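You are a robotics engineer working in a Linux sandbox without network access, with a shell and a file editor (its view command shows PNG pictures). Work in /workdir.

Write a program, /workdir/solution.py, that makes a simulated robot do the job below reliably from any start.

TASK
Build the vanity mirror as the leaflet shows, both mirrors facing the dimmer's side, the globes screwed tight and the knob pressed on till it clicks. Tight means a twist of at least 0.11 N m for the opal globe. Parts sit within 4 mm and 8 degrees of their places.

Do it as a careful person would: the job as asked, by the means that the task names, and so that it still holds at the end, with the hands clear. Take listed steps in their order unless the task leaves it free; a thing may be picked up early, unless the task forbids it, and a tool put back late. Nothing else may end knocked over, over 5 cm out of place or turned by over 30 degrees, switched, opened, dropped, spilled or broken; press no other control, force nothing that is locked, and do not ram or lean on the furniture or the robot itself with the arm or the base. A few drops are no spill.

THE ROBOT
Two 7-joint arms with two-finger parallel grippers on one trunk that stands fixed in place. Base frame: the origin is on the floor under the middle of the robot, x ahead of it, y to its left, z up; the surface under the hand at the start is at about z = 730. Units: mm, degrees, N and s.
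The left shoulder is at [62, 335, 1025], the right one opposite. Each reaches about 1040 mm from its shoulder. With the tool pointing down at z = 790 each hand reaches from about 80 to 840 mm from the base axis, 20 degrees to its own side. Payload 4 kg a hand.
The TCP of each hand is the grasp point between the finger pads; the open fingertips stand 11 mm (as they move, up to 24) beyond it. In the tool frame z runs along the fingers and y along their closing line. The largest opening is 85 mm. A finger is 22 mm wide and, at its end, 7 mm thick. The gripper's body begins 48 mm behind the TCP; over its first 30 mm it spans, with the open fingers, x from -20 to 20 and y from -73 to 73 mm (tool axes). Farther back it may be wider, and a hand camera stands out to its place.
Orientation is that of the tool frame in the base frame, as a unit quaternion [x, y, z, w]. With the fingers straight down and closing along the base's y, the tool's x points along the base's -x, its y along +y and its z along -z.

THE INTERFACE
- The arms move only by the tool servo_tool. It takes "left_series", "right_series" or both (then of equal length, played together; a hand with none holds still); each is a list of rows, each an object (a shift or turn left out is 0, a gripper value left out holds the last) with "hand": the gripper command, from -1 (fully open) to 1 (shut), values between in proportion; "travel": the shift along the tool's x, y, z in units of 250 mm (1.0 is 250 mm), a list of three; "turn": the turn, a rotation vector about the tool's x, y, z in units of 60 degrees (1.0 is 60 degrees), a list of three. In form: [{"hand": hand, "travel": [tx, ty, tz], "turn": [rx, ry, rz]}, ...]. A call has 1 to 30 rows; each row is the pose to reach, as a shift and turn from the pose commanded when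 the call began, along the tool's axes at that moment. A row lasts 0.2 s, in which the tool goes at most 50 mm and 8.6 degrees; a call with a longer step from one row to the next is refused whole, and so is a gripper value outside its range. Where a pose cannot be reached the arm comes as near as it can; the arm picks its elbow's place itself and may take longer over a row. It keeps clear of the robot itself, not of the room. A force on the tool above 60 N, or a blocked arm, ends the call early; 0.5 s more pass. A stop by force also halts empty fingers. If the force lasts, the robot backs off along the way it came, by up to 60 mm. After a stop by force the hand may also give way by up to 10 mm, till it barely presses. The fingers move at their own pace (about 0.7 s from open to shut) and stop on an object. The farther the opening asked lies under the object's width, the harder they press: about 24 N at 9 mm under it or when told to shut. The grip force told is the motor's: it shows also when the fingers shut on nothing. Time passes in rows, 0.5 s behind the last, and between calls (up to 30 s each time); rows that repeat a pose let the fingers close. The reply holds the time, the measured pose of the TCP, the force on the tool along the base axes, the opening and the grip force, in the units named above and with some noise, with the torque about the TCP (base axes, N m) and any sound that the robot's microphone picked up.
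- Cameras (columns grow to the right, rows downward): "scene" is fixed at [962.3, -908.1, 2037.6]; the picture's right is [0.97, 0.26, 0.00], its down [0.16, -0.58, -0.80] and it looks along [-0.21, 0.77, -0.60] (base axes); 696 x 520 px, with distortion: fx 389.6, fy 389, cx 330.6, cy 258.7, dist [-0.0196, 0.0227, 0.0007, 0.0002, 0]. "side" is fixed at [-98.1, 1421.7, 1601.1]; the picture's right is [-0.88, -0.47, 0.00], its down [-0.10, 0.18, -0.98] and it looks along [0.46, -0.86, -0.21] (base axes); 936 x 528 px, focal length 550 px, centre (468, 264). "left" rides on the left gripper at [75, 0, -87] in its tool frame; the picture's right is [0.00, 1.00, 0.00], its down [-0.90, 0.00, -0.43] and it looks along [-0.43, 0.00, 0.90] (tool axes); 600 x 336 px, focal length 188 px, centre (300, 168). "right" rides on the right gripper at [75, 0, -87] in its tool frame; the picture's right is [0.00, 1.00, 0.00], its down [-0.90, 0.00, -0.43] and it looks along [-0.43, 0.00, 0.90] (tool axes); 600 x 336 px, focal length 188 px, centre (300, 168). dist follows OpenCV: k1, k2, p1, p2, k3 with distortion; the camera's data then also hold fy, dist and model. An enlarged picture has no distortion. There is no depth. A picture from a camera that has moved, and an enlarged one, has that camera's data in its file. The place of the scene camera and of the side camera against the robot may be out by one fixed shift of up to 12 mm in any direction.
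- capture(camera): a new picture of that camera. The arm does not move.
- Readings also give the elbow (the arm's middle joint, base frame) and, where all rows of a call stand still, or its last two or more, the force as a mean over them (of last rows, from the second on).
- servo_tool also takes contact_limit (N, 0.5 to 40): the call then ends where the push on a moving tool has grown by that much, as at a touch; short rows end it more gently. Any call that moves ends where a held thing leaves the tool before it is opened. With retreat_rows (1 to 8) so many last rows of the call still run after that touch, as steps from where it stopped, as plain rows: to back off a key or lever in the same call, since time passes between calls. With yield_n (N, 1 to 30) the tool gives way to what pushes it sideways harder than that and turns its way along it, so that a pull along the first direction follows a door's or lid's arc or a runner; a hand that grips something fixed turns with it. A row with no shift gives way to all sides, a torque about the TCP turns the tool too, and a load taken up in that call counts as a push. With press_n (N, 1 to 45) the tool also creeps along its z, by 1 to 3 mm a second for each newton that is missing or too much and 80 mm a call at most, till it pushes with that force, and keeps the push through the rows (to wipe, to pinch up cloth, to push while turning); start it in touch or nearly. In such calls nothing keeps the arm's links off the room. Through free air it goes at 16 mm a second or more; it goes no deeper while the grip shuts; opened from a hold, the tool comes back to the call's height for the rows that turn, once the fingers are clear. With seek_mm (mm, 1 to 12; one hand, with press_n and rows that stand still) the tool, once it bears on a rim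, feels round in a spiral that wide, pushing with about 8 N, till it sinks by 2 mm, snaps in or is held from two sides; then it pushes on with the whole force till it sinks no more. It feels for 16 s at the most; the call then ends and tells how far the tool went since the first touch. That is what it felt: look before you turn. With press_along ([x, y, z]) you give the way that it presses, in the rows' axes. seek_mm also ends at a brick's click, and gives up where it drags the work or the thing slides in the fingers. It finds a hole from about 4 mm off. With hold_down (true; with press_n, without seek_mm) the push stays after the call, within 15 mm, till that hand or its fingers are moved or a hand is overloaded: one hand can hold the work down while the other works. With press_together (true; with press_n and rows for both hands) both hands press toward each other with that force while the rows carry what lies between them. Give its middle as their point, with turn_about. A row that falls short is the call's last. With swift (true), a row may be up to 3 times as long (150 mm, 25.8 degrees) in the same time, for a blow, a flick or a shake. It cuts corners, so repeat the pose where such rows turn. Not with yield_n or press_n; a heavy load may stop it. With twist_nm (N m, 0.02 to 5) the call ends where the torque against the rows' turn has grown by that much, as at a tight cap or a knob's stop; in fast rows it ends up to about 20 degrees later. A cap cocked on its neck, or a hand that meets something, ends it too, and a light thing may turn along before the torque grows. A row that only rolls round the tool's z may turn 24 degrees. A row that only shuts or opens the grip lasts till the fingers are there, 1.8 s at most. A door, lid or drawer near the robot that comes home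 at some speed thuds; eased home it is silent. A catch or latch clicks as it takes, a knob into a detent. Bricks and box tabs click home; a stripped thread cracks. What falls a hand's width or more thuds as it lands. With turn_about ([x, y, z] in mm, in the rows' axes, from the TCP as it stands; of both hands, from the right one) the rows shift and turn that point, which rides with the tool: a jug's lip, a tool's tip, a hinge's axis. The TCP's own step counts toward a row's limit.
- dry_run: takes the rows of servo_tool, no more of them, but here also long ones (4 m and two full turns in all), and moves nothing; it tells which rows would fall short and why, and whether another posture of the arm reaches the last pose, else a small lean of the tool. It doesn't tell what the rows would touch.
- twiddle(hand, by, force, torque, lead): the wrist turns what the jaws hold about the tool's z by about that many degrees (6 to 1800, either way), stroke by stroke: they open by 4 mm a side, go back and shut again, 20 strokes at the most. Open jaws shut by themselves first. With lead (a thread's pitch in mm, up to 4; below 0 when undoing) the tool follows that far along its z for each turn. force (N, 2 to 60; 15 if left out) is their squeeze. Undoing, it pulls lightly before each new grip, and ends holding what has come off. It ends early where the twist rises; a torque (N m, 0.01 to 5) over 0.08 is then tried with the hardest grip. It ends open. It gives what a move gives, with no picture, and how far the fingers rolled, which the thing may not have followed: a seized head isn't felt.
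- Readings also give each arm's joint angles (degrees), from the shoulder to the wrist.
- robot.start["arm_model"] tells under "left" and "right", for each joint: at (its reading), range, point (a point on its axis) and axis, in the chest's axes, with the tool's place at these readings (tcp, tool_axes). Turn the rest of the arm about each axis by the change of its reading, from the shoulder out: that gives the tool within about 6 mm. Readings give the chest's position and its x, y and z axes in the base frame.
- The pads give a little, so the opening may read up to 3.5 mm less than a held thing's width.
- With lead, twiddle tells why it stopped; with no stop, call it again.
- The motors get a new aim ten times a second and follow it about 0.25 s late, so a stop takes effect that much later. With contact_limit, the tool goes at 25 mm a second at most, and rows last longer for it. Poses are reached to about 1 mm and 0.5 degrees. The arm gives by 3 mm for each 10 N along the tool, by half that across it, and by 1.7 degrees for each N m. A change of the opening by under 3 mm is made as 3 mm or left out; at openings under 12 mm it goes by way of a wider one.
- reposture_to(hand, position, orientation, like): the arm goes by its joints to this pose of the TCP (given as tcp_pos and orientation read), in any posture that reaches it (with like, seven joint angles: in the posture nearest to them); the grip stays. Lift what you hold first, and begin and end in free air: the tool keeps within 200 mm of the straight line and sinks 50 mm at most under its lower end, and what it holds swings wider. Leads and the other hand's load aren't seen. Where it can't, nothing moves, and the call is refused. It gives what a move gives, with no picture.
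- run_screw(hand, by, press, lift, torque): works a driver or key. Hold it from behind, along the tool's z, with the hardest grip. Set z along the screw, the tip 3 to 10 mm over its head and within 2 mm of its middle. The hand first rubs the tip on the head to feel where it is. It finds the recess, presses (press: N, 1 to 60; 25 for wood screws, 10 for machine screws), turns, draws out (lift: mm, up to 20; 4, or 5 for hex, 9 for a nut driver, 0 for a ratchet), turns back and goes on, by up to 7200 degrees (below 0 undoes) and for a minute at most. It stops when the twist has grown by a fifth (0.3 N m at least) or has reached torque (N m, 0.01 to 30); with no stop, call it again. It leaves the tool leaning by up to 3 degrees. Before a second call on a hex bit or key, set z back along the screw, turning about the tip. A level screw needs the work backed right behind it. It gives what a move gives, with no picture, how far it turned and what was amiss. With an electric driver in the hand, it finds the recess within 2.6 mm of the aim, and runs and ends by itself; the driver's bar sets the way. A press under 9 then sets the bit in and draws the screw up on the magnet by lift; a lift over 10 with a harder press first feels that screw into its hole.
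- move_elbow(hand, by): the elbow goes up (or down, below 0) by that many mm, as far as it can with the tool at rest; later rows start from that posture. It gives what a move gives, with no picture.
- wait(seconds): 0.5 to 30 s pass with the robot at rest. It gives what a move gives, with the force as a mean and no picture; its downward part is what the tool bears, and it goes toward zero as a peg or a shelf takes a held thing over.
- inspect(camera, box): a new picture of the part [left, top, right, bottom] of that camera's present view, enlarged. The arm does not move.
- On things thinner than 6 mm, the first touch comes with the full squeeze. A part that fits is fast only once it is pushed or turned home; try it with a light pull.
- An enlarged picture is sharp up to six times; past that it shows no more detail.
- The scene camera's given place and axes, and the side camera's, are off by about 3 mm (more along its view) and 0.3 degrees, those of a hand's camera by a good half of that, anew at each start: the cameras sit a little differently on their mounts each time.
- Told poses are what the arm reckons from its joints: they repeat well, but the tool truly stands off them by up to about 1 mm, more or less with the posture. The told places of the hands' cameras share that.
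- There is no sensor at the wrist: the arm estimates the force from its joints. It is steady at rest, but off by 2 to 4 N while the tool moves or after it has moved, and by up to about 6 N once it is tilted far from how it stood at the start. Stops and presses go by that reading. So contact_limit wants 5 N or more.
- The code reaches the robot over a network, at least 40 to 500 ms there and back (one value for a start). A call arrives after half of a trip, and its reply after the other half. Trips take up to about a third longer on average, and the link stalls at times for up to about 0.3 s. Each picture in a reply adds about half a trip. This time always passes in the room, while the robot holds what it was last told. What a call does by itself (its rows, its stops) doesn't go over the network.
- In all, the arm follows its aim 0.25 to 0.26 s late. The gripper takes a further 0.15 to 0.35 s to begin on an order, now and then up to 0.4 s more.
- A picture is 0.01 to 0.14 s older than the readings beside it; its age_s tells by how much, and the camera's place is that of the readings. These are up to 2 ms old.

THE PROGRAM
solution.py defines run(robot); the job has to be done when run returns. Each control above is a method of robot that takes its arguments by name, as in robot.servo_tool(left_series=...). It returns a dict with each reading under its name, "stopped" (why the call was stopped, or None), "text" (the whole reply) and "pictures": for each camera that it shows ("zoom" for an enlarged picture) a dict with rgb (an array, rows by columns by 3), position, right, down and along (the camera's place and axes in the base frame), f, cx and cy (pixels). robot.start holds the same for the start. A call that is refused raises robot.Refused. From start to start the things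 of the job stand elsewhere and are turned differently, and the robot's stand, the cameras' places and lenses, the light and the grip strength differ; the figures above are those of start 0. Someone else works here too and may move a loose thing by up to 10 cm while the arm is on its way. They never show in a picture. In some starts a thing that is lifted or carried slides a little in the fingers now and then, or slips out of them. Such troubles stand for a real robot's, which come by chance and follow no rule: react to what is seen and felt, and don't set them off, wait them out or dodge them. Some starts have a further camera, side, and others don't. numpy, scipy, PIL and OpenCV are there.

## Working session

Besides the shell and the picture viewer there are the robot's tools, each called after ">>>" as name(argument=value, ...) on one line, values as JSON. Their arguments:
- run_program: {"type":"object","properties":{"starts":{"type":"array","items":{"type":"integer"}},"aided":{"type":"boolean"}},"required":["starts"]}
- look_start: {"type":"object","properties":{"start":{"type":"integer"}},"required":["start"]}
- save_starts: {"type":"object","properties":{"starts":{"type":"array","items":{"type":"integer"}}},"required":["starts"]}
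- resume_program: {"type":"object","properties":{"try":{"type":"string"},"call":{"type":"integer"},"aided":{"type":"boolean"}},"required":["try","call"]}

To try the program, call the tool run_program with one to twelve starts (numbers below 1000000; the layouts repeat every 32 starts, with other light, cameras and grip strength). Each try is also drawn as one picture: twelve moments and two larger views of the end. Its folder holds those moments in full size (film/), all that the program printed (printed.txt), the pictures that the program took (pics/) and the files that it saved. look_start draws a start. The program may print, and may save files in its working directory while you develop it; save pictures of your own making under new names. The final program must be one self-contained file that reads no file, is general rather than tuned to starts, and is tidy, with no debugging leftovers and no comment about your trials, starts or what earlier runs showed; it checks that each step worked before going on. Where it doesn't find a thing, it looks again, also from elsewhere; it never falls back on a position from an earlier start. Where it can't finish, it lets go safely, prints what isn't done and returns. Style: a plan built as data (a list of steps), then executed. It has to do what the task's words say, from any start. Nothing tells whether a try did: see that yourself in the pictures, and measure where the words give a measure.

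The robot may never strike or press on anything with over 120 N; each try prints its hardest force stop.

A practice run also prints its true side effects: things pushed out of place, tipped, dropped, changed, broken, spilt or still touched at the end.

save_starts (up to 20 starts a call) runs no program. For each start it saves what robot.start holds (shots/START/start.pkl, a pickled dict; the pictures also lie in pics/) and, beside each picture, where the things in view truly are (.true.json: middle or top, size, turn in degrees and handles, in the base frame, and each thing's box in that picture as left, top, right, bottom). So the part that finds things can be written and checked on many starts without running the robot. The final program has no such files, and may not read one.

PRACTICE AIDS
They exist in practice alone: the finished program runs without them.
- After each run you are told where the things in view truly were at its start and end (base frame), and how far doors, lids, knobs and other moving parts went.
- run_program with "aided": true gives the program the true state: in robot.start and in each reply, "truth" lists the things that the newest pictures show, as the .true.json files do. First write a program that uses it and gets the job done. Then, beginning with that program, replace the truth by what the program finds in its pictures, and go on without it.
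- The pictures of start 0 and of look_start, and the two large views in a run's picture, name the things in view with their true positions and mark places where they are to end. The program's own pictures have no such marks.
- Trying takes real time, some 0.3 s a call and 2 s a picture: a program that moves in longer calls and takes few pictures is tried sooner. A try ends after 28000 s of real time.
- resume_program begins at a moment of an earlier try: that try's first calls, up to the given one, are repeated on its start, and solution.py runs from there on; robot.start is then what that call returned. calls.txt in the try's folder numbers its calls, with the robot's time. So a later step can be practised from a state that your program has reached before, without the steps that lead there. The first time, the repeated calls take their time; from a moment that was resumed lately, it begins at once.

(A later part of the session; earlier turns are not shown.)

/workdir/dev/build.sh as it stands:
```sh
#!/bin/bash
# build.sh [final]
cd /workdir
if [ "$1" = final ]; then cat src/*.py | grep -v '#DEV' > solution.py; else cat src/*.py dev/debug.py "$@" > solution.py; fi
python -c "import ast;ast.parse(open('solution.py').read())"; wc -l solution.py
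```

```bash
cd /workdir; dev/build.sh final; cp solution.py dev/final_v3.py; diff dev/final_v2.py solution.py; grep -n "open(\|pickle\|truth\|DEV" solution.py; cat dev/endcheck.py | head -30
```

```text
2119 solution.py
533c533
<     The others may hide edges. Fitted along with them are a small drift of each camera place, a swell
---
>     The others may hide edges. Fitted along with them are a small shift and turn of each camera place, a swell
541c541
<     unknowns.update({("drift", view): (np.hypot(0.35, 0.002 * norm(view.told[:3, 3] - freedoms[0].pivot)),) * 3
---
>     unknowns.update({("drift", view): (np.hypot(0.35, 0.001 * norm(view.told[:3, 3] - freedoms[0].pivot)),) * 3 + (0.12,) * 3
552c552
<         return shifted(view.camera, state[slots["drift", stations[view]]])
---
>         return motion(state[slots["drift", stations[view]]], np.eye(3), view.camera[:3, 3]) @ view.camera
564c564,565
<         slopes[:, slots["drift", stations[view]]] = -way
---
>         lever, axes = np.radians(np.cross(points - view.camera[:3, 3], way)), view.told[:3, :3]
>         slopes[:, slots["drift", stations[view]]] = -np.hstack([way, lever])
567d567
<             lever, axes = np.radians(np.cross(points - view.camera[:3, 3], way)), view.told[:3, :3]
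import numpy as np
# start: base(x,y,yaw); posts; panel; bar; magnifier; globes; knob  (true end state as told after the runs)
D={
22:((413,31,-91),[(433,-69,89),(436,131,-91)],(434,32,-91),(435,32,89),(383,87,-90),[(433,-73),(436,137),(435,67),(434,-3)],(382,-23)),
23:((464,40,16),[(555,88,-164),(362,34,16)],(459,61,16),(459,61,16),(420,-4,15),[(560,90),(426,51),(493,71),(358,32)],(525,26)),
24:((538,190,149),[(441,222,-30),(613,120,149)],(526,172,150),(527,172,150),(601,188,150),[(436,225),(557,154),(496,189),(617,118)],(506,244)),
25:((512,3,137),[(423,55,-43),(570,-81,137)],(496,-13,137),(497,-13,-43),(572,-12,138),[(574,-84),(419,58),(471,11),(523,-37)],(492,63)),
26:((455,109,-159),[(556,125,-159),(370,52,21)],(463,88,-158),(463,88,22),(495,157,-159),[(495,101),(560,127),(430,75),(365,49)],(393,117)),
27:((380,106,-171),[(285,68,9),(483,100,-171)],(384,84,-170),(384,84,10),(430,144,-171),[(349,78),(418,90),(280,66),(487,102)],(321,127)),
28:((370,60,23),[(454,118,-157),(269,42,23)],(363,80,23),(362,80,-157),(331,11,22),[(330,67),(395,94),(266,39),(459,121)],(433,53)),
29:((501,186,155),[(583,123,155),(402,208,-25)],(492,166,155),(492,166,-25),(564,189,155),[(397,211),(523,151),(587,121),(460,181)],(464,236)),
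30:((421,-39,-174),[(324,-70,6),(523,-51,-174)],(423,-60,-174),(424,-60,6),(473,-3,-175),[(319,-71),(389,-64),(528,-50),(459,-57)],(363,-14)),
31:((530,150,-176),[(632,134,-176),(432,122,4)],(532,128,-176),(533,129,4),(584,183,-177),[(498,126),(567,131),(428,122),(637,135)],(473,177))}
w=lambda a,m=360:abs((a+m/2)%m-m/2)
for s,(b,posts,pan,bar,mag,gl,kn) in D.items():
    c,n=np.cos(np.radians(b[2])),np.sin(np.radians(b[2]))
    L=lambda p:np.array([[c,n],[-n,c]])@(np.array(p[:2])-b[:2])
    P=sorted(posts,key=lambda p:L(p)[0]); G=sorted(gl,key=lambda p:L(p)[0])
    pairs=list(zip(P,[(-100,22),(100,22)]))+[(pan,(0,22)),(bar,(0,22)),(mag,(-55,-30)),(kn,(55,-30))]+list(zip(G,[(x,22) for x in(-105,-35,35,105)]))
    print(s,'worst mm %.1f'%max(np.linalg.norm(L(p)-q) for p,q in pairs),'worst deg',max(w(P[0][2]-b[2]),w(P[1][2]-b[2]-180),w(pan[2]-b[2]),w(mag[2]-b[2]),w(bar[2]-b[2],180)))
```

>>> run_program(starts=[100001,110019,120007,130027,140014,150000,160020,170005])

```text
start 100001: the program ran to its end; ended at 1346 s after 594 calls; force stops 0; side effects: none; picture: runs/047_start100001/film.png
truly, at the start (base frame, mm): vanity mirror base middle [582.0, 162.0, 756.0], turned -69.0 degrees; grooved post middle [457.0, 408.0, 822.0], turned -89.0 degrees; grooved post middle [458.0, 338.0, 822.0], turned -179.0 degrees; mirror panel middle [612.0, 425.0, 804.0], turned -89.0 degrees; light bar middle [670.0, -144.0, 752.0], turned -89.0 degrees; round magnifier middle [521.0, -303.0, 777.0], turned 7.0 degrees; opal globe middle [410.0, -57.0, 750.0], turned -115.0 degrees; opal globe middle [475.0, -61.0, 750.0], turned 36.0 degrees; opal globe middle [576.0, -250.0, 769.0], turned -60.0 degrees; opal globe middle [764.0, -127.0, 744.0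], turned 147.0 degrees; dimmer knob middle [421.0, 8.0, 745.0], turned 14.0 degrees; oak post rest middle [457.0, 373.0, 748.0], turned -89.0 degrees; purple work mat middle [546.0, 144.0, 733.0], turned -89.0 degrees; oak mirror rest middle [612.0, 425.0, 747.0], turned -89.0 degrees; oak magnifier rest middle [466.0, -177.0, 747.0], turned -89.0 degrees; oak globe rest middle [575.0, -145.0, 745.0], turned -89.0 degrees
truly, at the end (base frame, mm): vanity mirror base middle [582.0, 162.0, 756.0], turned -69.0 degrees; grooved post middle [567.0, 263.0, 825.0], turned -69.0 degrees; grooved post middle [637.0, 75.0, 825.0], turned 111.0 degrees; mirror panel middle [603.0, 168.0, 829.0], turned -69.0 degrees; light bar middle [602.0, 169.0, 910.0], turned -69.0 degrees; round magnifier middle [534.0, 202.0, 791.0], turned -70.0 degrees; opal globe middle [590.0, 201.0, 941.0], turned 178.0 degrees; opal globe middle [615.0, 136.0, 941.0], turned -138.0 degrees; opal globe middle [565.0, 267.0, 941.0], turned 52.0 degrees; opal globe middle [639.0, 70.0, 941.0], turned -140.0 degrees; dimmer knob middle [573.0, 99.0, 775.0], turned -100.0 degrees; oak post rest middle [457.0, 373.0, 748.0], turned -89.0 degrees
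The vanity mirror is built.

start 110019: the program ran to its end; ended at 1468 s after 682 calls; force stops 0; side effects: none; picture: runs/047_start110019/film.png
truly, at the start (base frame, mm): vanity mirror base middle [575.0, 36.0, 756.0], turned 164.0 degrees; grooved post middle [514.0, 328.0, 822.0], turned -90.0 degrees; grooved post middle [514.0, 258.0, 822.0], turned 180.0 degrees; mirror panel middle [669.0, 343.0, 804.0], turned -90.0 degrees; light bar middle [697.0, -353.0, 752.0], turned -80.0 degrees; round magnifier middle [497.0, -139.0, 777.0], turned 33.0 degrees; opal globe middle [441.0, -284.0, 750.0], turned 136.0 degrees; opal globe middle [571.0, -185.0, 750.0], turned -132.0 degrees; opal globe middle [749.0, -145.0, 750.0], turned -53.0 degrees; opal globe middle [683.0, -105.0, 750.0], turned 138.0 degrees; dimmer knob middle [421.0, -126.0, 743.0], turned -114.0 degrees; oak magnifier rest middle [514.0, -257.0, 747.0], turned -90.0 degrees; purple work mat middle [599.0, 63.0, 733.0], turned -90.0 degrees; oak globe rest middle [624.0, -227.0, 745.0], turned -90.0 degrees; oak post rest middle [514.0, 293.0, 748.0], turned -90.0 degrees
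truly, at the end (base frame, mm): vanity mirror base middle [575.0, 37.0, 756.0], turned 164.0 degrees; grooved post middle [666.0, -12.0, 825.0], turned 164.0 degrees; grooved post middle [473.0, 43.0, 825.0], turned -16.0 degrees; mirror panel middle [569.0, 16.0, 829.0], turned 164.0 degrees; light bar middle [569.0, 16.0, 910.0], turned -16.0 degrees; round magnifier middle [637.0, 51.0, 791.0], turned 164.0 degrees; opal globe middle [603.0, 7.0, 941.0], turned -113.0 degrees; opal globe middle [468.0, 45.0, 941.0], turned -103.0 degrees; opal globe middle [670.0, -12.0, 941.0], turned -66.0 degrees; opal globe middle [535.0, 26.0, 941.0], turned -79.0 degrees; dimmer knob middle [530.0, 80.0, 775.0], turned -44.0 degrees
The vanity mirror is built.

start 120007: the program ran to its end; ended at 1236 s after 544 calls; force stops 0; side effects: none; picture: runs/047_start120007/film.png
truly, at the start (base frame, mm): vanity mirror base middle [424.0, -24.0, 756.0], turned -17.0 degrees; grooved post middle [370.0, 283.0, 822.0], turned -90.0 degrees; grooved post middle [370.0, 213.0, 822.0], turned -180.0 degrees; mirror panel middle [525.0, 298.0, 804.0], turned -90.0 degrees; light bar middle [651.0, -330.0, 751.0], turned -180.0 degrees; round magnifier middle [411.0, -281.0, 777.0], turned -146.0 degrees; opal globe middle [401.0, -421.0, 750.0], turned -36.0 degrees; opal globe middle [662.0, -267.0, 744.0], turned -47.0 degrees; opal globe middle [306.0, -154.0, 750.0], turned 86.0 degrees; opal globe middle [246.0, -305.0, 744.0], turned 166.0 degrees; dimmer knob middle [276.0, -228.0, 742.0], turned 102.0 degrees; purple work mat middle [456.0, 18.0, 733.0], turned -90.0 degrees; oak globe rest middle [481.0, -272.0, 745.0], turned -90.0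 degrees; oak magnifier rest middle [371.0, -302.0, 747.0], turned -90.0 degrees; oak post rest middle [370.0, 248.0, 748.0], turned -90.0 degrees; oak mirror rest middle [525.0, 298.0, 747.0], turned -90.0 degrees
truly, at the end (base frame, mm): vanity mirror base middle [424.0, -24.0, 756.0], turned -17.0 degrees; grooved post middle [334.0, 26.0, 825.0], turned -17.0 degrees; grooved post middle [526.0, -32.0, 825.0], turned 163.0 degrees; mirror panel middle [430.0, -3.0, 829.0], turned -17.0 degrees; light bar middle [430.0, -3.0, 910.0], turned -17.0 degrees; round magnifier middle [362.0, -36.0, 791.0], turned -17.0 degrees; opal globe middle [463.0, -13.0, 941.0], turned -87.0 degrees; opal globe middle [329.0, 28.0, 941.0], turned -8.0 degrees; opal globe middle [396.0, 8.0, 941.0], turned 99.0 degrees; opal globe middle [530.0, -33.0, 941.0], turned 74.0 degrees; dimmer knob middle [468.0, -69.0, 775.0], turned -2.0 degrees
The vanity mirror is built.

start 130027: the program ran to its end; ended at 1352 s after 583 calls; force stops 0; side effects: none; picture: runs/047_start130027/film.png
truly, at the start (base frame, mm): vanity mirror base middle [471.0, 85.0, 756.0], turned 82.0 degrees; grooved post middle [463.0, 334.0, 822.0], turned -91.0 degrees; grooved post middle [462.0, 264.0, 822.0], turned 179.0 degrees; mirror panel middle [619.0, 346.0, 804.0], turned -91.0 degrees; light bar middle [655.0, -225.0, 752.0], turned -91.0 degrees; round magnifier middle [371.0, -217.0, 777.0], turned -116.0 degrees; opal globe middle [725.0, -255.0, 744.0], turned -164.0 degrees; opal globe middle [385.0, -301.0, 750.0], turned 48.0 degrees; opal globe middle [689.0, -46.0, 750.0], turned 6.0 degrees; opal globe middle [512.0, -246.0, 750.0], turned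 98.0 degrees; dimmer knob middle [369.0, -133.0, 745.0], turned 31.0 degrees; oak globe rest middle [560.0, -223.0, 745.0], turned -91.0 degrees; oak magnifier rest middle [449.0, -250.0, 747.0], turned -91.0 degrees; oak post rest middle [462.0, 299.0, 748.0], turned -91.0 degrees; purple work mat middle [542.0, 67.0, 733.0], turned -91.0 degrees; oak mirror rest middle [619.0, 346.0, 747.0], turned -91.0 degrees
truly, at the end (base frame, mm): vanity mirror base middle [471.0, 85.0, 756.0], turned 82.0 degrees; grooved post middle [463.0, 188.0, 825.0], turned -98.0 degrees; grooved post middle [436.0, -11.0, 825.0], turned 82.0 degrees; mirror panel middle [450.0, 89.0, 829.0], turned 83.0 degrees; light bar middle [450.0, 89.0, 910.0], turned -98.0 degrees; round magnifier middle [494.0, 27.0, 791.0], turned 82.0 degrees; opal globe middle [446.0, 54.0, 941.0], turned 134.0 degrees; opal globe middle [455.0, 124.0, 941.0], turned 89.0 degrees; opal globe middle [437.0, -15.0, 941.0], turned 165.0 degrees; opal globe middle [464.0, 193.0, 941.0], turned 178.0 degrees; dimmer knob middle [508.0, 136.0, 775.0], turned -172.0 degrees
The vanity mirror is built.

start 140014: the program ran to its end; ended at 1419 s after 646 calls; force stops 0; side effects: none; picture: runs/047_start140014/film.png
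truly, at the start (base frame, mm): vanity mirror base middle [472.0, 121.0, 756.0], turned 173.0 degrees; grooved post middle [405.0, 332.0, 822.0], turned -90.0 degrees; grooved post middle [405.0, 262.0, 822.0], turned 180.0 degrees; mirror panel middle [560.0, 346.0, 804.0], turned -90.0 degrees; light bar middle [608.0, -331.0, 752.0], turned 98.0 degrees; round magnifier middle [450.0, -228.0, 777.0], turned 143.0 degrees; opal globe middle [394.0, -333.0, 750.0], turned -118.0 degrees; opal globe middle [497.0, -45.0, 750.0], turned -63.0 degrees; opal globe middle [375.0, -89.0, 750.0], turned -171.0 degrees; opal globe middle [419.0, -426.0, 744.0], turned -146.0 degrees; dimmer knob middle [359.0, -160.0, 745.0], turned -148.0 degrees; purple work mat middle [488.0, 67.0, 733.0], turned -90.0 degrees; oak globe rest middle [511.0, -224.0, 745.0], turned -90.0 degrees; oak post rest middle [405.0, 297.0, 748.0], turned -90.0 degrees; oak magnifier rest middle [401.0, -253.0, 747.0], turned -90.0 degrees; oak mirror rest middle [560.0, 346.0, 747.0], turned -90.0 degrees
truly, at the end (base frame, mm): vanity mirror base middle [472.0, 121.0, 756.0], turned 173.0 degrees; grooved post middle [371.0, 110.0, 825.0], turned -8.0 degrees; grooved post middle [569.0, 87.0, 825.0], turned 173.0 degrees; mirror panel middle [470.0, 99.0, 829.0], turned 174.0 degrees; light bar middle [471.0, 99.0, 910.0], turned 173.0 degrees; round magnifier middle [530.0, 144.0, 791.0], turned 173.0 degrees; opal globe middle [436.0, 103.0, 941.0], turned -154.0 degrees; opal globe middle [505.0, 95.0, 941.0], turned -119.0 degrees; opal globe middle [575.0, 87.0, 941.0], turned -156.0 degrees; opal globe middle [366.0, 112.0, 941.0], turned 101.0 degrees; dimmer knob middle [421.0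, 157.0, 775.0], turned 102.0 degrees
The vanity mirror is built.

start 150000: the program ran to its end; ended at 1159 s after 528 calls; force stops 0; side effects: none; picture: runs/047_start150000/film.png
truly, at the start (base frame, mm): vanity mirror base middle [549.0, 233.0, 756.0], turned -165.0 degrees; grooved post middle [451.0, 444.0, 822.0], turned -89.0 degrees; grooved post middle [453.0, 374.0, 822.0], turned -179.0 degrees; mirror panel middle [606.0, 463.0, 804.0], turned -89.0 degrees; light bar middle [721.0, -207.0, 752.0], turned -45.0 degrees; round magnifier middle [365.0, -11.0, 771.0], turned 112.0 degrees; opal globe middle [672.0, 81.0, 750.0], turned 147.0 degrees; opal globe middle [412.0, 88.0, 750.0], turned 147.0 degrees; opal globe middle [402.0, -99.0, 750.0], turned -54.0 degrees; opal globe middle [641.0, -22.0, 750.0], turned -109.0 degrees; dimmer knob middle [524.0, -279.0, 742.0], turned 59.0 degrees; oak post rest middle [452.0, 409.0, 748.0], turned -89.0 degrees; oak magnifier rest middle [466.0, -141.0, 747.0], turned -89.0 degrees; purple work mat middle [543.0, 181.0, 733.0], turned -89.0 degrees; oak globe rest middle [575.0, -108.0, 745.0], turned -89.0 degrees; oak mirror rest middle [606.0, 463.0, 747.0], turned -89.0 degrees
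truly, at the end (base frame, mm): vanity mirror base middle [549.0, 233.0, 756.0], turned -165.0 degrees; grooved post middle [652.0, 237.0, 825.0], turned -166.0 degrees; grooved post middle [458.0, 187.0, 825.0], turned 14.0 degrees; mirror panel middle [555.0, 212.0, 829.0], turned -165.0 degrees; light bar middle [555.0, 212.0, 910.0], turned 14.0 degrees; round magnifier middle [595.0, 276.0, 791.0], turned -166.0 degrees; opal globe middle [453.0, 186.0, 941.0], turned -139.0 degrees; opal globe middle [657.0, 239.0, 941.0], turned -173.0 degrees; opal globe middle [521.0, 204.0, 941.0], turned -158.0 degrees; opal globe middle [589.0, 221.0, 941.0], turned 96.0 degrees; dimmer knob middle [488.0, 248.0, 775.0], turned 58.0 degrees; oak post rest middle [452.0, 409.0, 748.0], turned -89.0 degrees
The vanity mirror is built.

start 160020: the program ran to its end; ended at 1696 s after 653 calls; force stops 0; side effects: none; picture: runs/047_start160020/film.png
truly, at the start (base frame, mm): vanity mirror base middle [420.0, -31.0, 756.0], turned 1.0 degrees; grooved post middle [400.0, 269.0, 822.0], turned -90.0 degrees; grooved post middle [401.0, 199.0, 822.0], turned -180.0 degrees; mirror panel middle [555.0, 285.0, 804.0], turned -90.0 degrees; light bar middle [634.0, -247.0, 752.0], turned 92.0 degrees; round magnifier middle [395.0, -145.0, 777.0], turned 110.0 degrees; opal globe middle [707.0, -214.0, 744.0], turned 97.0 degrees; opal globe middle [594.0, -274.0, 756.0], turned 33.0 degrees; opal globe middle [419.0, -395.0, 750.0], turned -82.0 degrees; opal globe middle [457.0, -179.0, 750.0], turned -171.0 degrees; dimmer knob middle [340.0, -330.0, 745.0], turned 175.0 degrees; purple work mat middle [487.0, 5.0, 733.0], turned -90.0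 degrees; oak magnifier rest middle [404.0, -316.0, 747.0], turned -90.0 degrees; oak globe rest middle [514.0, -285.0, 745.0], turned -90.0 degrees; oak post rest middle [401.0, 234.0, 748.0], turned -90.0 degrees; oak mirror rest middle [555.0, 285.0, 747.0], turned -90.0 degrees
truly, at the end (base frame, mm): vanity mirror base middle [420.0, -31.0, 756.0], turned 1.0 degrees; grooved post middle [320.0, -10.0, 825.0], turned 1.0 degrees; grooved post middle [520.0, -7.0, 825.0], turned -179.0 degrees; mirror panel middle [420.0, -9.0, 829.0], turned 1.0 degrees; light bar middle [420.0, -9.0, 910.0], turned 1.0 degrees; round magnifier middle [366.0, -61.0, 791.0], turned 0.0 degrees; opal globe middle [315.0, -10.0, 941.0], turned -97.0 degrees; opal globe middle [385.0, -9.0, 941.0], turned 139.0 degrees; opal globe middle [455.0, -8.0, 941.0], turned -102.0 degrees; opal globe middle [525.0, -7.0, 941.0], turned 55.0 degrees; dimmer knob middle [476.0, -60.0, 775.0], turned 133.0 degrees
stand the magnifier in the base: the left hand did not get through: stopped in row 5 (left hand): the held thing left the tool; the commanded pose is now the measured one
set the knob on its shaft: the right hand did not get through: stopped in row 5 (right hand): the held thing left the tool; the commanded pose is now the measured one
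The vanity mirror is built.

start 170005: the program ran to its end; ended at 1261 s after 567 calls; force stops 0; side effects: none; picture: runs/047_start170005/film.png
truly, at the start (base frame, mm): vanity mirror base middle [336.0, 26.0, 756.0], turned -31.0 degrees; grooved post middle [311.0, 265.0, 822.0], turned -89.0 degrees; grooved post middle [313.0, 195.0, 822.0], turned -179.0 degrees; mirror panel middle [466.0, 283.0, 804.0], turned -89.0 degrees; light bar middle [533.0, -395.0, 752.0], turned -98.0 degrees; round magnifier middle [218.0, -191.0, 771.0], turned 177.0 degrees; opal globe middle [391.0, -427.0, 750.0], turned -35.0 degrees; opal globe middle [302.0, -150.0, 750.0], turned -9.0 degrees; opal globe middle [524.0, -219.0, 750.0], turned -93.0 degrees; opal globe middle [364.0, -351.0, 750.0], turned 174.0 degrees; dimmer knob middle [334.0, -239.0, 745.0], turned -56.0 degrees; vanity mirror leaflet middle [690.0, 30.0, 863.0], turned -90.0 degrees; purple work mat middle [401.0, 2.0, 733.0], turned -89.0 degrees; oak mirror rest middle [466.0, 283.0, 747.0], turned -89.0 degrees; oak globe rest middle [430.0, -288.0, 745.0], turned -89.0 degrees; oak magnifier rest middle [320.0, -320.0, 747.0], turned -89.0 degrees
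truly, at the end (base frame, mm): vanity mirror base middle [337.0, 26.0, 756.0], turned -31.0 degrees; grooved post middle [434.0, -7.0, 825.0], turned 149.0 degrees; grooved post middle [262.0, 95.0, 825.0], turned -31.0 degrees; mirror panel middle [348.0, 44.0, 829.0], turned -30.0 degrees; light bar middle [349.0, 44.0, 910.0], turned 150.0 degrees; round magnifier middle [274.0, 28.0, 791.0], turned -31.0 degrees; opal globe middle [379.0, 26.0, 941.0], turned -60.0 degrees; opal globe middle [258.0, 97.0, 941.0], turned -51.0 degrees; opal globe middle [318.0, 62.0, 941.0], turned -50.0 degrees; opal globe middle [439.0, -9.0, 941.0], turned 156.0 degrees; dimmer knob middle [368.0, -28.0, 775.0], turned 138.0 degrees
The vanity mirror is built.
```

```bash
cd /workdir; cat > dev/endcheck3.py <<'E'
import numpy as np,sys
exec(open('/workdir/dev/ends.py').read())
w=lambda a,m=360:abs((a+m/2)%m-m/2)
for s,(b,posts,pan,bar,mag,gl,kn) in D.items():
    c,n=np.cos(np.radians(b[2])),np.sin(np.radians(b[2]))
    L=lambda p:np.array([[c,n],[-n,c]])@(np.array(p[:2])-b[:2])
    P=sorted(posts,key=lambda p:L(p)[0]); G=sorted(gl,key=lambda p:L(p)[0])
    pairs=list(zip(P,[(-100,22),(100,22)]))+[(pan,(0,22)),(bar,(0,22)),(mag,(-55,-30)),(kn,(55,-30))]+list(zip(G,[(x,22) for x in(-105,-35,35,105)]))
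    print(s,'worst mm %.1f'%max(np.linalg.norm(L(p)-q) for p,q in pairs),'worst deg',max(w(P[0][2]-b[2]),w(P[1][2]-b[2]-180),w(pan[2]-b[2]),w(mag[2]-b[2]),w(bar[2]-b[2],180)))
E
cat > dev/ends.py <<'E'
D={
100001:((582,162,-69),[(567,263,-69),(637,75,111)],(603,168,-69),(602,169,-69),(534,202,-70),[(590,201),(615,136),(565,267),(639,70)],(573,99)),
110019:((575,37,164),[(666,-12,164),(473,43,-16)],(569,16,164),(569,16,-16),(637,51,164),[(603,7),(468,45),(670,-12),(535,26)],(530,80)),
120007:((424,-24,-17),[(334,26,-17),(526,-32,163)],(430,-3,-17),(430,-3,-17),(362,-36,-17),[(463,-13),(329,28),(396,8),(530,-33)],(468,-69)),
130027:((471,85,82),[(463,188,-98),(436,-11,82)],(450,89,83),(450,89,-98),(494,27,82),[(446,54),(455,124),(437,-15),(464,193)],(508,136)),
140014:((472,121,173),[(371,110,-8),(569,87,173)],(470,99,174),(471,99,173),(530,144,173),[(436,103),(505,95),(575,87),(366,112)],(421,157)),
150000:((549,233,-165),[(652,237,-166),(458,187,14)],(555,212,-165),(555,212,14),(595,276,-166),[(453,186),(657,239),(521,204),(589,221)],(488,248)),
160020:((420,-31,1),[(320,-10,1),(520,-7,-179)],(420,-9,1),(420,-9,1),(366,-61,0),[(315,-10),(385,-9),(455,-8),(525,-7)],(476,-60)),
170005:((337,26,-31),[(434,-7,149),(262,95,-31)],(348,44,-30),(349,44,150),(274,28,-31),[(379,26),(258,97),(318,62),(439,-9)],(368,-28))}
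E
python dev/endcheck3.py; cat dev/sheet.py; d=runs/047_start160020; ls $d $d/film; grep -v inspect $d/calls.txt | awk '$1>440' | awk '{printf "%s:%s ",$1,substr($4,1,2)}'
```

```text
100001 worst mm 2.2 worst deg 1.0
110019 worst mm 1.1 worst deg 0.0
120007 worst mm 1.2 worst deg 0.0
130027 worst mm 2.6 worst deg 1.0
140014 worst mm 1.7 worst deg 1.0
150000 worst mm 1.5 worst deg 1.0
160020 worst mm 1.1 worst deg 1.0
170005 worst mm 2.0 worst deg 1.0
import sys,glob
from PIL import Image, ImageDraw
r,lo,hi,step=sys.argv[1],*map(int,sys.argv[2:5])
fs=[f for f in sorted(glob.glob(f'/workdir/runs/{r}/pics/*_zoom.png')) if lo<=int(f.split('/')[-1].split('_')[0])<=hi][::step][:48]
M=Image.new('RGB',(8*220,((len(fs)+7)//8)*123))
for i,f in enumerate(fs):
    im=Image.open(f).convert('RGB').resize((220,123)); ImageDraw.Draw(im).text((4,4),f.split('/')[-1][:3],fill=(255,255,0)); M.paste(im,((i%8)*220,(i//8)*123))
M.save('/workdir/pics/'+sys.argv[5])
runs/047_start160020:
calls.txt
film
film.png
pics
printed.txt
solution.py

runs/047_start160020/film:
00_0s.png
01_43s.png
02_86s.png
03_178s.png
04_251s.png
05_352s.png
06_492s.png
07_731s.png
08_976s.png
09_1301s.png
10_1530s.png
11_1696s.png
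442:se 443:se 447:se 448:se 452:se 453:se 456:se 457:mo 460:se 461:se 462:tw 463:tw 464:se 465:se 470:se 471:se 473:se 475:se 476:se 477:se 479:se 480:se 482:se 483:se 484:se 485:se 486:se 488:se 490:se 492:se 494:se 495:mo 497:se 501:se 502:mo 504:se 506:se 507:se 509:se 510:se 512:se 513:se 514:se 515:se 516:mo 519:se 520:se 523:se 524:se 527:se 528:se 529:se 530:se 532:se 534:se 535:se 536:se 537:se 538:se 539:mo 541:se 542:se 544:se 545:se 546:se 547:se 551:se 552:se 556:se 557:se 561:se 565:se 566:se 569:se 570:se 574:se 576:se 577:mo 579:se 580:se 581:se 583:se 584:se 586:se 587:se 588:se 589:se 590:mo 591:se 593:se 597:se 599:se 600:mo 602:se 603:se 604:se 605:mo 607:se 608:se 610:se 611:se 612:se 616:se 617:se 621:se 622:se 626:se 627:se 630:se 631:se 632:se 633:mo 634:se 635:se 638:se 639:se 640:se 641:se 642:se 643:se 646:se 647:se 648:se 649:se 651:se 653:se 
```

View /workdir/runs/047_start160020/film.png

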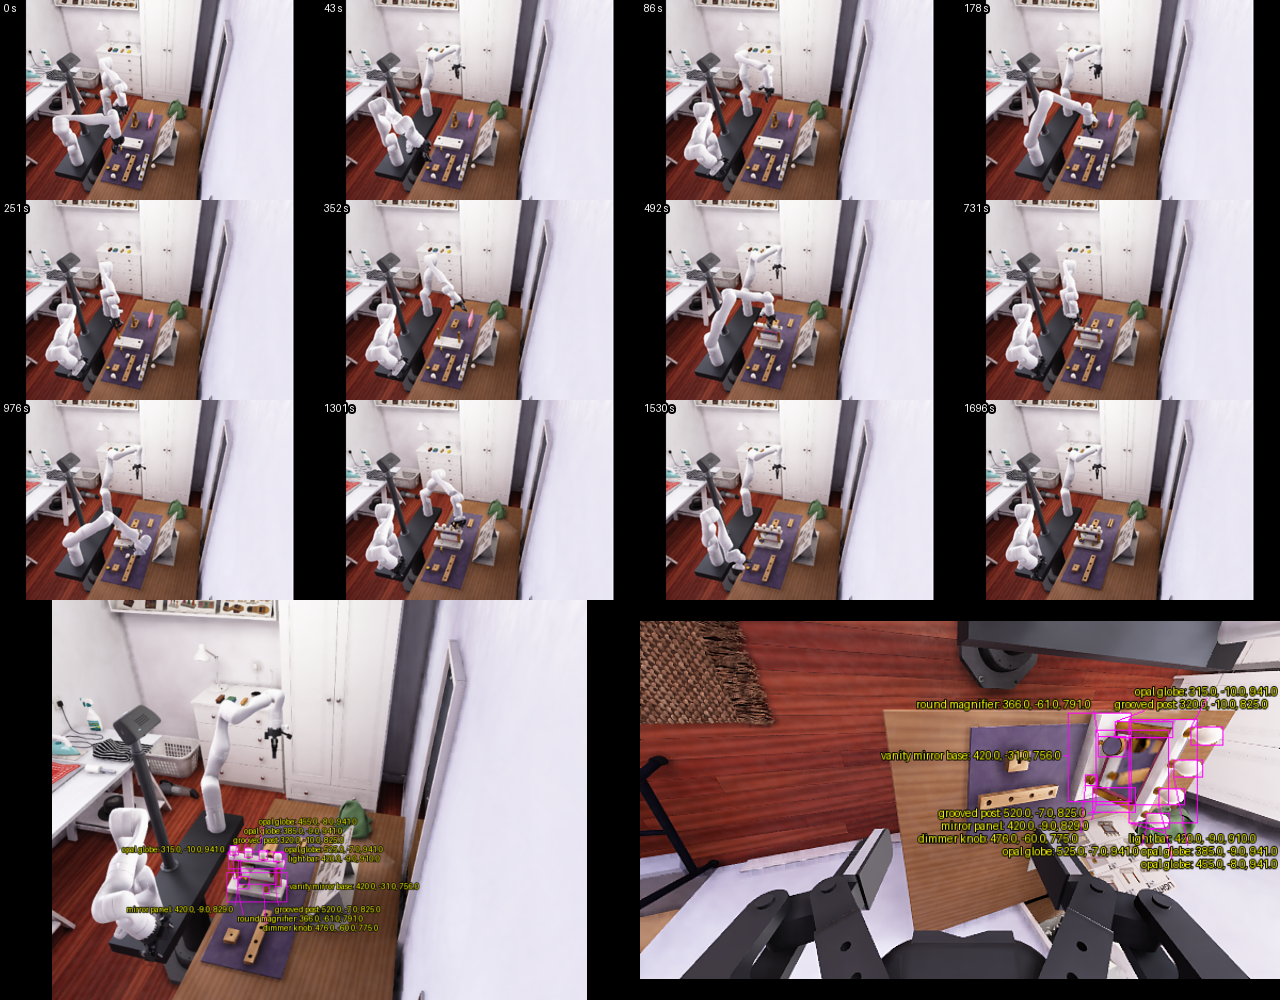

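```bash
cd /workdir; python dev/sheet.py 047_start160020 478 615 1 s1.png
```

```text
(no output)
```

View /workdir/pics/s1.png

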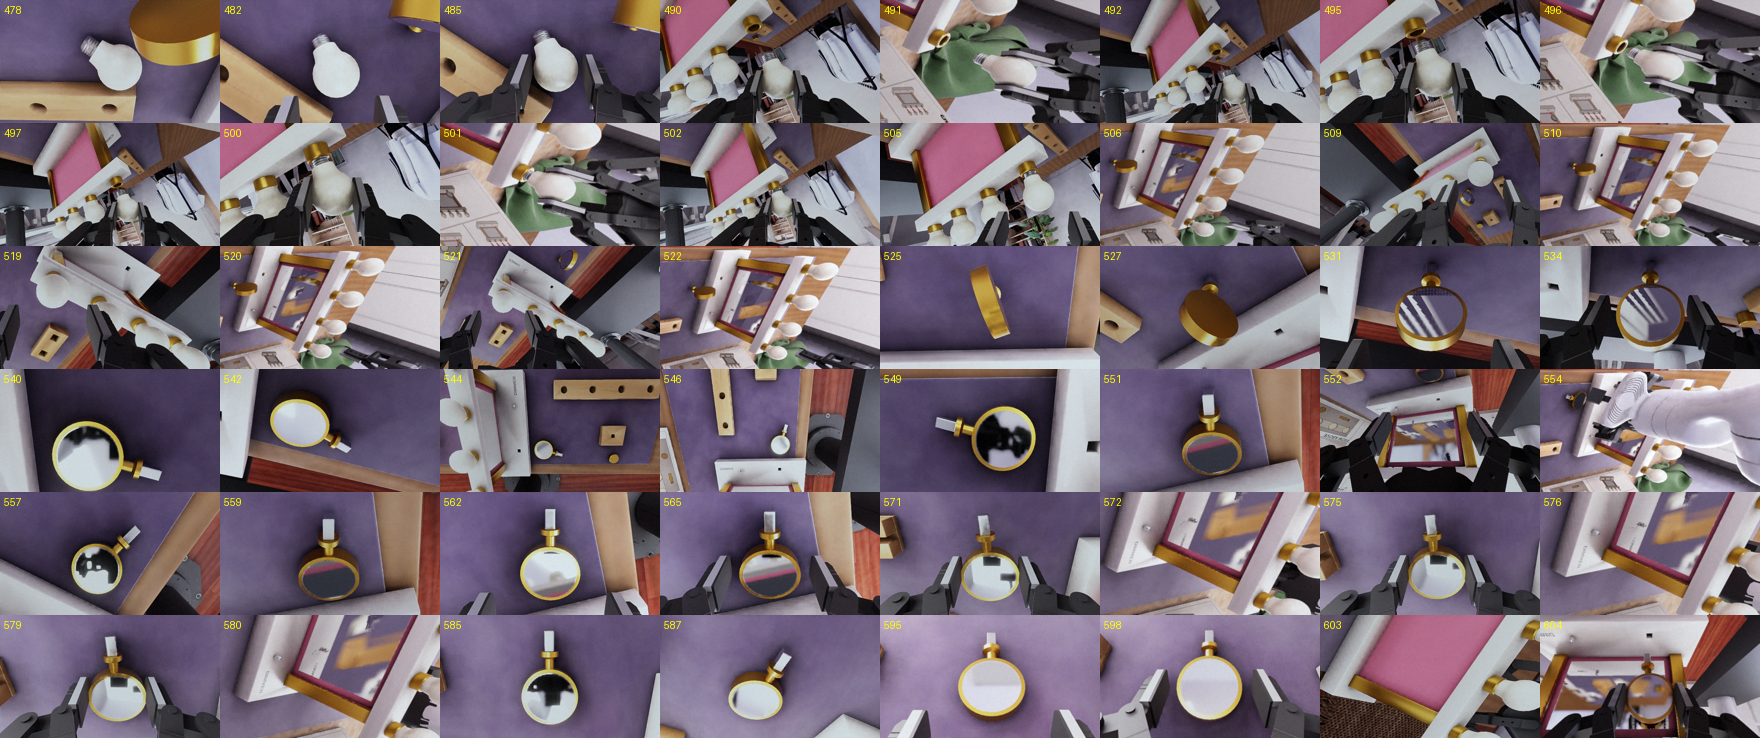

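>>> run_program(starts=[200000,200002,200004,200005,200006,200008,200009,200010])

```text
start 200000: the program ran to its end; ended at 1270 s after 565 calls; force stops 0; side effects: none; picture: runs/048_start200000/film.png
truly, at the start (base frame, mm): vanity mirror base middle [510.0, 30.0, 756.0], turned 5.0 degrees; grooved post middle [411.0, 336.0, 822.0], turned -91.0 degrees; grooved post middle [410.0, 266.0, 822.0], turned 179.0 degrees; mirror panel middle [566.0, 349.0, 804.0], turned -91.0 degrees; light bar middle [684.0, -278.0, 751.0], turned 54.0 degrees; round magnifier middle [338.0, -305.0, 777.0], turned 100.0 degrees; opal globe middle [444.0, -284.0, 750.0], turned -165.0 degrees; opal globe middle [346.0, -89.0, 750.0], turned -143.0 degrees; opal globe middle [332.0, -172.0, 750.0], turned 169.0 degrees; opal globe middle [412.0, -360.0, 750.0], turned -67.0 degrees; dimmer knob middle [441.0, -105.0, 745.0], turned 76.0 degrees; purple work mat middle [492.0, 70.0, 733.0], turned -91.0 degrees; oak globe rest middle [513.0, -220.0, 745.0], turned -91.0 degrees; vanity mirror leaflet middle [790.0, 69.0, 863.0], turned -89.0 degrees; oak magnifier rest middle [403.0, -248.0, 747.0], turned -91.0 degrees; oak post rest middle [410.0, 301.0, 748.0], turned -91.0 degrees
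truly, at the end (base frame, mm): vanity mirror base middle [510.0, 30.0, 756.0], turned 5.0 degrees; grooved post middle [608.0, 61.0, 825.0], turned -175.0 degrees; grooved post middle [409.0, 43.0, 825.0], turned 5.0 degrees; mirror panel middle [509.0, 52.0, 829.0], turned 5.0 degrees; light bar middle [509.0, 52.0, 910.0], turned 5.0 degrees; round magnifier middle [458.0, -4.0, 791.0], turned 5.0 degrees; opal globe middle [613.0, 62.0, 941.0], turned 29.0 degrees; opal globe middle [544.0, 55.0, 941.0], turned 68.0 degrees; opal globe middle [404.0, 42.0, 941.0], turned 71.0 degrees; opal globe middle [474.0, 49.0, 941.0], turned -63.0 degrees; dimmer knob middle [568.0, 5.0, 775.0], turned -24.0 degrees
The vanity mirror is built.

start 200002: the program ran to its end; ended at 1228 s after 555 calls; force stops 0; side effects: none; picture: runs/048_start200002/film.png
truly, at the start (base frame, mm): vanity mirror base middle [442.0, 84.0, 756.0], turned -14.0 degrees; grooved post middle [342.0, 344.0, 822.0], turned -89.0 degrees; grooved post middle [343.0, 274.0, 822.0], turned -179.0 degrees; mirror panel middle [497.0, 361.0, 804.0], turned -89.0 degrees; light bar middle [438.0, -385.0, 750.0], turned 6.0 degrees; round magnifier middle [395.0, -211.0, 777.0], turned -55.0 degrees; opal globe middle [367.0, -48.0, 750.0], turned -61.0 degrees; opal globe middle [486.0, -56.0, 750.0], turned -140.0 degrees; opal globe middle [526.0, -167.0, 750.0], turned 34.0 degrees; opal globe middle [627.0, -301.0, 744.0], turned 43.0 degrees; dimmer knob middle [589.0, -215.0, 745.0], turned -33.0 degrees; purple work mat middle [430.0, 80.0, 733.0], turned -89.0 degrees; vanity mirror leaflet middle [743.0, 69.0, 863.0], turned -90.0 degrees; oak globe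 rest middle [458.0, -209.0, 745.0], turned -89.0 degrees; oak magnifier rest middle [348.0, -241.0, 747.0], turned -89.0 degrees; oak mirror rest middle [497.0, 361.0, 747.0], turned -89.0 degrees
truly, at the end (base frame, mm): vanity mirror base middle [442.0, 84.0, 756.0], turned -14.0 degrees; grooved post middle [544.0, 82.0, 825.0], turned 167.0 degrees; grooved post middle [350.0, 130.0, 825.0], turned -14.0 degrees; mirror panel middle [447.0, 106.0, 829.0], turned -14.0 degrees; light bar middle [448.0, 106.0, 910.0], turned 167.0 degrees; round magnifier middle [381.0, 69.0, 791.0], turned -14.0 degrees; opal globe middle [345.0, 130.0, 941.0], turned -166.0 degrees; opal globe middle [550.0, 82.0, 941.0], turned 105.0 degrees; opal globe middle [413.0, 114.0, 941.0], turned 173.0 degrees; opal globe middle [482.0, 98.0, 941.0], turned -127.0 degrees; dimmer knob middle [488.0, 42.0, 775.0], turned 58.0 degrees
The vanity mirror is built.

start 200004: the program ran to its end; ended at 1396 s after 570 calls; force stops 0; side effects: none; picture: runs/048_start200004/film.png
truly, at the start (base frame, mm): vanity mirror base middle [343.0, -33.0, 756.0], turned -120.0 degrees; grooved post middle [313.0, 234.0, 822.0], turned -92.0 degrees; grooved post middle [310.0, 164.0, 822.0], turned 178.0 degrees; mirror panel middle [468.0, 243.0, 804.0], turned -92.0 degrees; light bar middle [518.0, -218.0, 752.0], turned 87.0 degrees; round magnifier middle [290.0, -466.0, 777.0], turned -166.0 degrees; opal globe middle [276.0, -279.0, 750.0], turned 161.0 degrees; opal globe middle [344.0, -223.0, 750.0], turned -113.0 degrees; opal globe middle [483.0, -420.0, 750.0], turned -177.0 degrees; opal globe middle [608.0, -283.0, 744.0], turned -45.0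 degrees; dimmer knob middle [224.0, -199.0, 745.0], turned 60.0 degrees; purple work mat middle [388.0, -34.0, 733.0], turned -92.0 degrees; oak post rest middle [311.0, 199.0, 748.0], turned -92.0 degrees; oak mirror rest middle [468.0, 243.0, 747.0], turned -92.0 degrees; oak globe rest middle [403.0, -325.0, 745.0], turned -92.0 degrees; vanity mirror leaflet middle [690.0, -20.0, 863.0], turned -90.0 degrees
truly, at the end (base frame, mm): vanity mirror base middle [343.0, -33.0, 756.0], turned -120.0 degrees; grooved post middle [311.0, -130.0, 825.0], turned 59.0 degrees; grooved post middle [413.0, 43.0, 825.0], turned -120.0 degrees; mirror panel middle [362.0, -43.0, 829.0], turned -120.0 degrees; light bar middle [362.0, -43.0, 910.0], turned -120.0 degrees; round magnifier middle [345.0, 30.0, 791.0], turned -120.0 degrees; opal globe middle [345.0, -73.0, 941.0], turned -65.0 degrees; opal globe middle [310.0, -134.0, 941.0], turned -67.0 degrees; opal globe middle [380.0, -13.0, 941.0], turned -52.0 degrees; opal globe middle [415.0, 48.0, 941.0], turned -85.0 degrees; dimmer knob middle [289.0, -65.0, 775.0], turned -128.0 degrees; oak magnifier rest middle [292.0, -351.0, 747.0], turned -92.0 degrees
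The vanity mirror is built.

start 200005: the program ran to its end; ended at 1345 s after 648 calls; force stops 0; side effects: none; picture: runs/048_start200005/film.png
truly, at the start (base frame, mm): vanity mirror base middle [621.0, 181.0, 756.0], turned -21.0 degrees; grooved post middle [510.0, 395.0, 822.0], turned -90.0 degrees; grooved post middle [510.0, 325.0, 822.0], turned 180.0 degrees; mirror panel middle [665.0, 410.0, 804.0], turned -90.0 degrees; light bar middle [757.0, -210.0, 752.0], turned -57.0 degrees; round magnifier middle [414.0, 0.0, 771.0], turned -22.0 degrees; opal globe middle [724.0, 20.0, 750.0], turned -110.0 degrees; opal globe middle [481.0, 39.0, 750.0], turned 80.0 degrees; opal globe middle [440.0, -47.0, 750.0], turned 102.0 degrees; opal globe middle [527.0, -122.0, 750.0], turned -87.0 degrees; dimmer knob middle [719.0, -47.0, 745.0], turned 36.0 degrees; oak magnifier rest middle [510.0, -190.0, 747.0], turned -90.0 degrees; oak post rest middle [510.0, 360.0, 748.0], turned -90.0 degrees; oak globe rest middle [620.0, -160.0, 745.0], turned -90.0 degrees; purple work mat middle [595.0, 130.0, 733.0], turned -90.0 degrees; oak mirror rest middle [665.0, 410.0, 747.0], turned -90.0 degrees
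truly, at the end (base frame, mm): vanity mirror base middle [621.0, 181.0, 756.0], turned -21.0 degrees; grooved post middle [722.0, 166.0, 825.0], turned 160.0 degrees; grooved post middle [535.0, 237.0, 825.0], turned -21.0 degrees; mirror panel middle [628.0, 202.0, 829.0], turned -21.0 degrees; light bar middle [628.0, 202.0, 910.0], turned -20.0 degrees; round magnifier middle [559.0, 172.0, 791.0], turned -21.0 degrees; opal globe middle [727.0, 165.0, 941.0], turned -99.0 degrees; opal globe middle [661.0, 190.0, 941.0], turned -73.0 degrees; opal globe middle [595.0, 214.0, 941.0], turned -96.0 degrees; opal globe middle [530.0, 238.0, 941.0], turned -72.0 degrees; dimmer knob middle [662.0, 133.0, 775.0], turned 15.0 degrees
The vanity mirror is built.

start 200006: the program ran to its end; ended at 1285 s after 546 calls; force stops 0; side effects: none; picture: runs/048_start200006/film.png
truly, at the start (base frame, mm): vanity mirror base middle [625.0, 193.0, 756.0], turned 24.0 degrees; grooved post middle [498.0, 402.0, 822.0], turned -89.0 degrees; grooved post middle [499.0, 332.0, 822.0], turned -179.0 degrees; mirror panel middle [653.0, 419.0, 804.0], turned -89.0 degrees; light bar middle [718.0, -106.0, 752.0], turned 94.0 degrees; round magnifier middle [544.0, -155.0, 777.0], turned -53.0 degrees; opal globe middle [662.0, -50.0, 750.0], turned 31.0 degrees; opal globe middle [616.0, -116.0, 769.0], turned -89.0 degrees; opal globe middle [618.0, -311.0, 750.0], turned -140.0 degrees; opal globe middle [488.0, -273.0, 750.0], turned 13.0 degrees; dimmer knob middle [461.0, 14.0, 745.0], turned -172.0 degrees; purple work mat middle [587.0, 138.0, 733.0], turned -89.0 degrees; oak post rest middle [498.0, 367.0, 748.0], turned -89.0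 degrees; oak magnifier rest middle [507.0, -183.0, 747.0], turned -89.0 degrees; oak globe rest middle [616.0, -151.0, 745.0], turned -89.0 degrees; oak mirror rest middle [653.0, 419.0, 747.0], turned -89.0 degrees
truly, at the end (base frame, mm): vanity mirror base middle [625.0, 193.0, 756.0], turned 24.0 degrees; grooved post middle [707.0, 254.0, 825.0], turned -156.0 degrees; grooved post middle [524.0, 172.0, 825.0], turned 24.0 degrees; mirror panel middle [616.0, 213.0, 829.0], turned 24.0 degrees; light bar middle [616.0, 213.0, 910.0], turned 24.0 degrees; round magnifier middle [587.0, 143.0, 791.0], turned 24.0 degrees; opal globe middle [711.0, 256.0, 941.0], turned -121.0 degrees; opal globe middle [520.0, 169.0, 941.0], turned 10.0 degrees; opal globe middle [647.0, 227.0, 941.0], turned -152.0 degrees; opal globe middle [584.0, 198.0, 941.0], turned 144.0 degrees; dimmer knob middle [687.0, 188.0, 775.0], turned -118.0 degrees
The vanity mirror is built.

start 200008: the program ran to its end; ended at 1347 s after 617 calls; force stops 0; side effects: none; picture: runs/048_start200008/film.png
truly, at the start (base frame, mm): vanity mirror base middle [428.0, 103.0, 756.0], turned -174.0 degrees; grooved post middle [358.0, 355.0, 822.0], turned -89.0 degrees; grooved post middle [359.0, 285.0, 822.0], turned -179.0 degrees; mirror panel middle [513.0, 372.0, 804.0], turned -89.0 degrees; light bar middle [571.0, -197.0, 752.0], turned -89.0 degrees; round magnifier middle [676.0, -220.0, 737.0], turned -72.0 degrees; opal globe middle [360.0, -87.0, 750.0], turned -152.0 degrees; opal globe middle [354.0, -18.0, 750.0], turned 54.0 degrees; opal globe middle [587.0, -27.0, 750.0], turned 4.0 degrees; opal globe middle [432.0, -325.0, 750.0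], turned 95.0 degrees; dimmer knob middle [424.0, -135.0, 745.0], turned -69.0 degrees; oak globe rest middle [476.0, -198.0, 745.0], turned -89.0 degrees; oak magnifier rest middle [367.0, -230.0, 747.0], turned -89.0 degrees; purple work mat middle [447.0, 91.0, 733.0], turned -89.0 degrees; vanity mirror leaflet middle [740.0, 65.0, 863.0], turned -90.0 degrees; oak post rest middle [358.0, 320.0, 748.0], turned -89.0 degrees
truly, at the end (base frame, mm): vanity mirror base middle [428.0, 103.0, 756.0], turned -174.0 degrees; grooved post middle [330.0, 71.0, 825.0], turned 6.0 degrees; grooved post middle [529.0, 92.0, 825.0], turned -174.0 degrees; mirror panel middle [430.0, 82.0, 829.0], turned -174.0 degrees; light bar middle [430.0, 82.0, 910.0], turned 7.0 degrees; round magnifier middle [479.0, 139.0, 791.0], turned -174.0 degrees; opal globe middle [535.0, 94.0, 941.0], turned -106.0 degrees; opal globe middle [465.0, 86.0, 941.0], turned 103.0 degrees; opal globe middle [396.0, 78.0, 941.0], turned -56.0 degrees; opal globe middle [326.0, 70.0, 941.0], turned -97.0 degrees; dimmer knob middle [370.0, 127.0, 775.0], turned 43.0 degrees; oak post rest middle [359.0, 320.0, 748.0], turned -89.0 degrees
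stand the magnifier in the base: the magnifier is no longer where it was
The vanity mirror is built.

start 200009: the program ran to its end; ended at 1394 s after 573 calls; force stops 0; side effects: none; picture: runs/048_start200009/film.png
truly, at the start (base frame, mm): vanity mirror base middle [558.0, 56.0, 756.0], turned -91.0 degrees; grooved post middle [453.0, 324.0, 822.0], turned -91.0 degrees; grooved post middle [452.0, 254.0, 822.0], turned 179.0 degrees; mirror panel middle [609.0, 336.0, 804.0], turned -91.0 degrees; light bar middle [705.0, -270.0, 752.0], turned 41.0 degrees; round magnifier middle [366.0, -47.0, 777.0], turned -17.0 degrees; opal globe middle [649.0, -77.0, 750.0], turned -132.0 degrees; opal globe middle [518.0, -188.0, 750.0], turned -58.0 degrees; opal globe middle [467.0, -362.0, 750.0], turned 17.0 degrees; opal globe middle [646.0, -129.0, 750.0], turned 47.0 degrees; dimmer knob middle [363.0, -108.0, 745.0], turned -166.0 degrees; oak magnifier rest middle [442.0, -261.0, 747.0], turned -91.0 degrees; oak globe rest middle [553.0, -233.0, 745.0], turned -91.0 degrees; purple work mat middle [533.0, 57.0, 733.0], turned -91.0 degrees; oak post rest middle [453.0, 289.0, 748.0], turned -91.0 degrees; oak mirror rest middle [609.0, 336.0, 747.0], turned -91.0 degrees
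truly, at the end (base frame, mm): vanity mirror base middle [558.0, 57.0, 756.0], turned -91.0 degrees; grooved post middle [582.0, 156.0, 825.0], turned -91.0 degrees; grooved post middle [578.0, -44.0, 825.0], turned 89.0 degrees; mirror panel middle [580.0, 56.0, 829.0], turned -91.0 degrees; light bar middle [580.0, 56.0, 910.0], turned -91.0 degrees; round magnifier middle [529.0, 112.0, 791.0], turned -92.0 degrees; opal globe middle [579.0, 21.0, 941.0], turned -74.0 degrees; opal globe middle [578.0, -49.0, 941.0], turned -128.0 degrees; opal globe middle [581.0, 91.0, 941.0], turned -135.0 degrees; opal globe middle [582.0, 161.0, 941.0], turned 165.0 degrees; dimmer knob middle [527.0, 2.0, 775.0], turned -91.0 degrees
The vanity mirror is built.

start 200010: the program ran to its end; ended at 1474 s after 620 calls; force stops 0; side effects: none; picture: runs/048_start200010/film.png
truly, at the start (base frame, mm): vanity mirror base middle [466.0, 36.0, 756.0], turned 95.0 degrees; grooved post middle [349.0, 293.0, 822.0], turned -91.0 degrees; grooved post middle [348.0, 223.0, 822.0], turned 179.0 degrees; mirror panel middle [505.0, 306.0, 804.0], turned -91.0 degrees; light bar middle [543.0, -309.0, 752.0], turned -93.0 degrees; round magnifier middle [626.0, -325.0, 771.0], turned 122.0 degrees; opal globe middle [406.0, -163.0, 750.0], turned -75.0 degrees; opal globe middle [286.0, -217.0, 750.0], turned 44.0 degrees; opal globe middle [619.0, -254.0, 746.0], turned -125.0 degrees; opal globe middle [348.0, -402.0, 750.0], turned 74.0 degrees; dimmer knob middle [301.0, -77.0, 745.0], turned 96.0 degrees; oak globe rest middle [451.0, -263.0, 745.0], turned -91.0 degrees; oak magnifier rest middle [341.0, -292.0, 747.0], turned -91.0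 degrees; purple work mat middle [431.0, 27.0, 733.0], turned -91.0 degrees; vanity mirror leaflet middle [732.0, 48.0, 863.0], turned -93.0 degrees; oak post rest middle [349.0, 258.0, 748.0], turned -91.0 degrees
truly, at the end (base frame, mm): vanity mirror base middle [466.0, 36.0, 756.0], turned 95.0 degrees; grooved post middle [452.0, -66.0, 825.0], turned 95.0 degrees; grooved post middle [436.0, 134.0, 825.0], turned -85.0 degrees; mirror panel middle [444.0, 35.0, 829.0], turned 95.0 degrees; light bar middle [443.0, 34.0, 910.0], turned -85.0 degrees; round magnifier middle [500.0, -16.0, 791.0], turned 95.0 degrees; opal globe middle [435.0, 138.0, 941.0], turned 120.0 degrees; opal globe middle [446.0, -1.0, 941.0], turned 74.0 degrees; opal globe middle [440.0, 69.0, 941.0], turned 132.0 degrees; opal globe middle [452.0, -71.0, 941.0], turned 179.0 degrees; dimmer knob middle [491.0, 93.0, 775.0], turned 44.0 degrees
set the knob on its shaft: the knob is no longer where it was
The vanity mirror is built.
```

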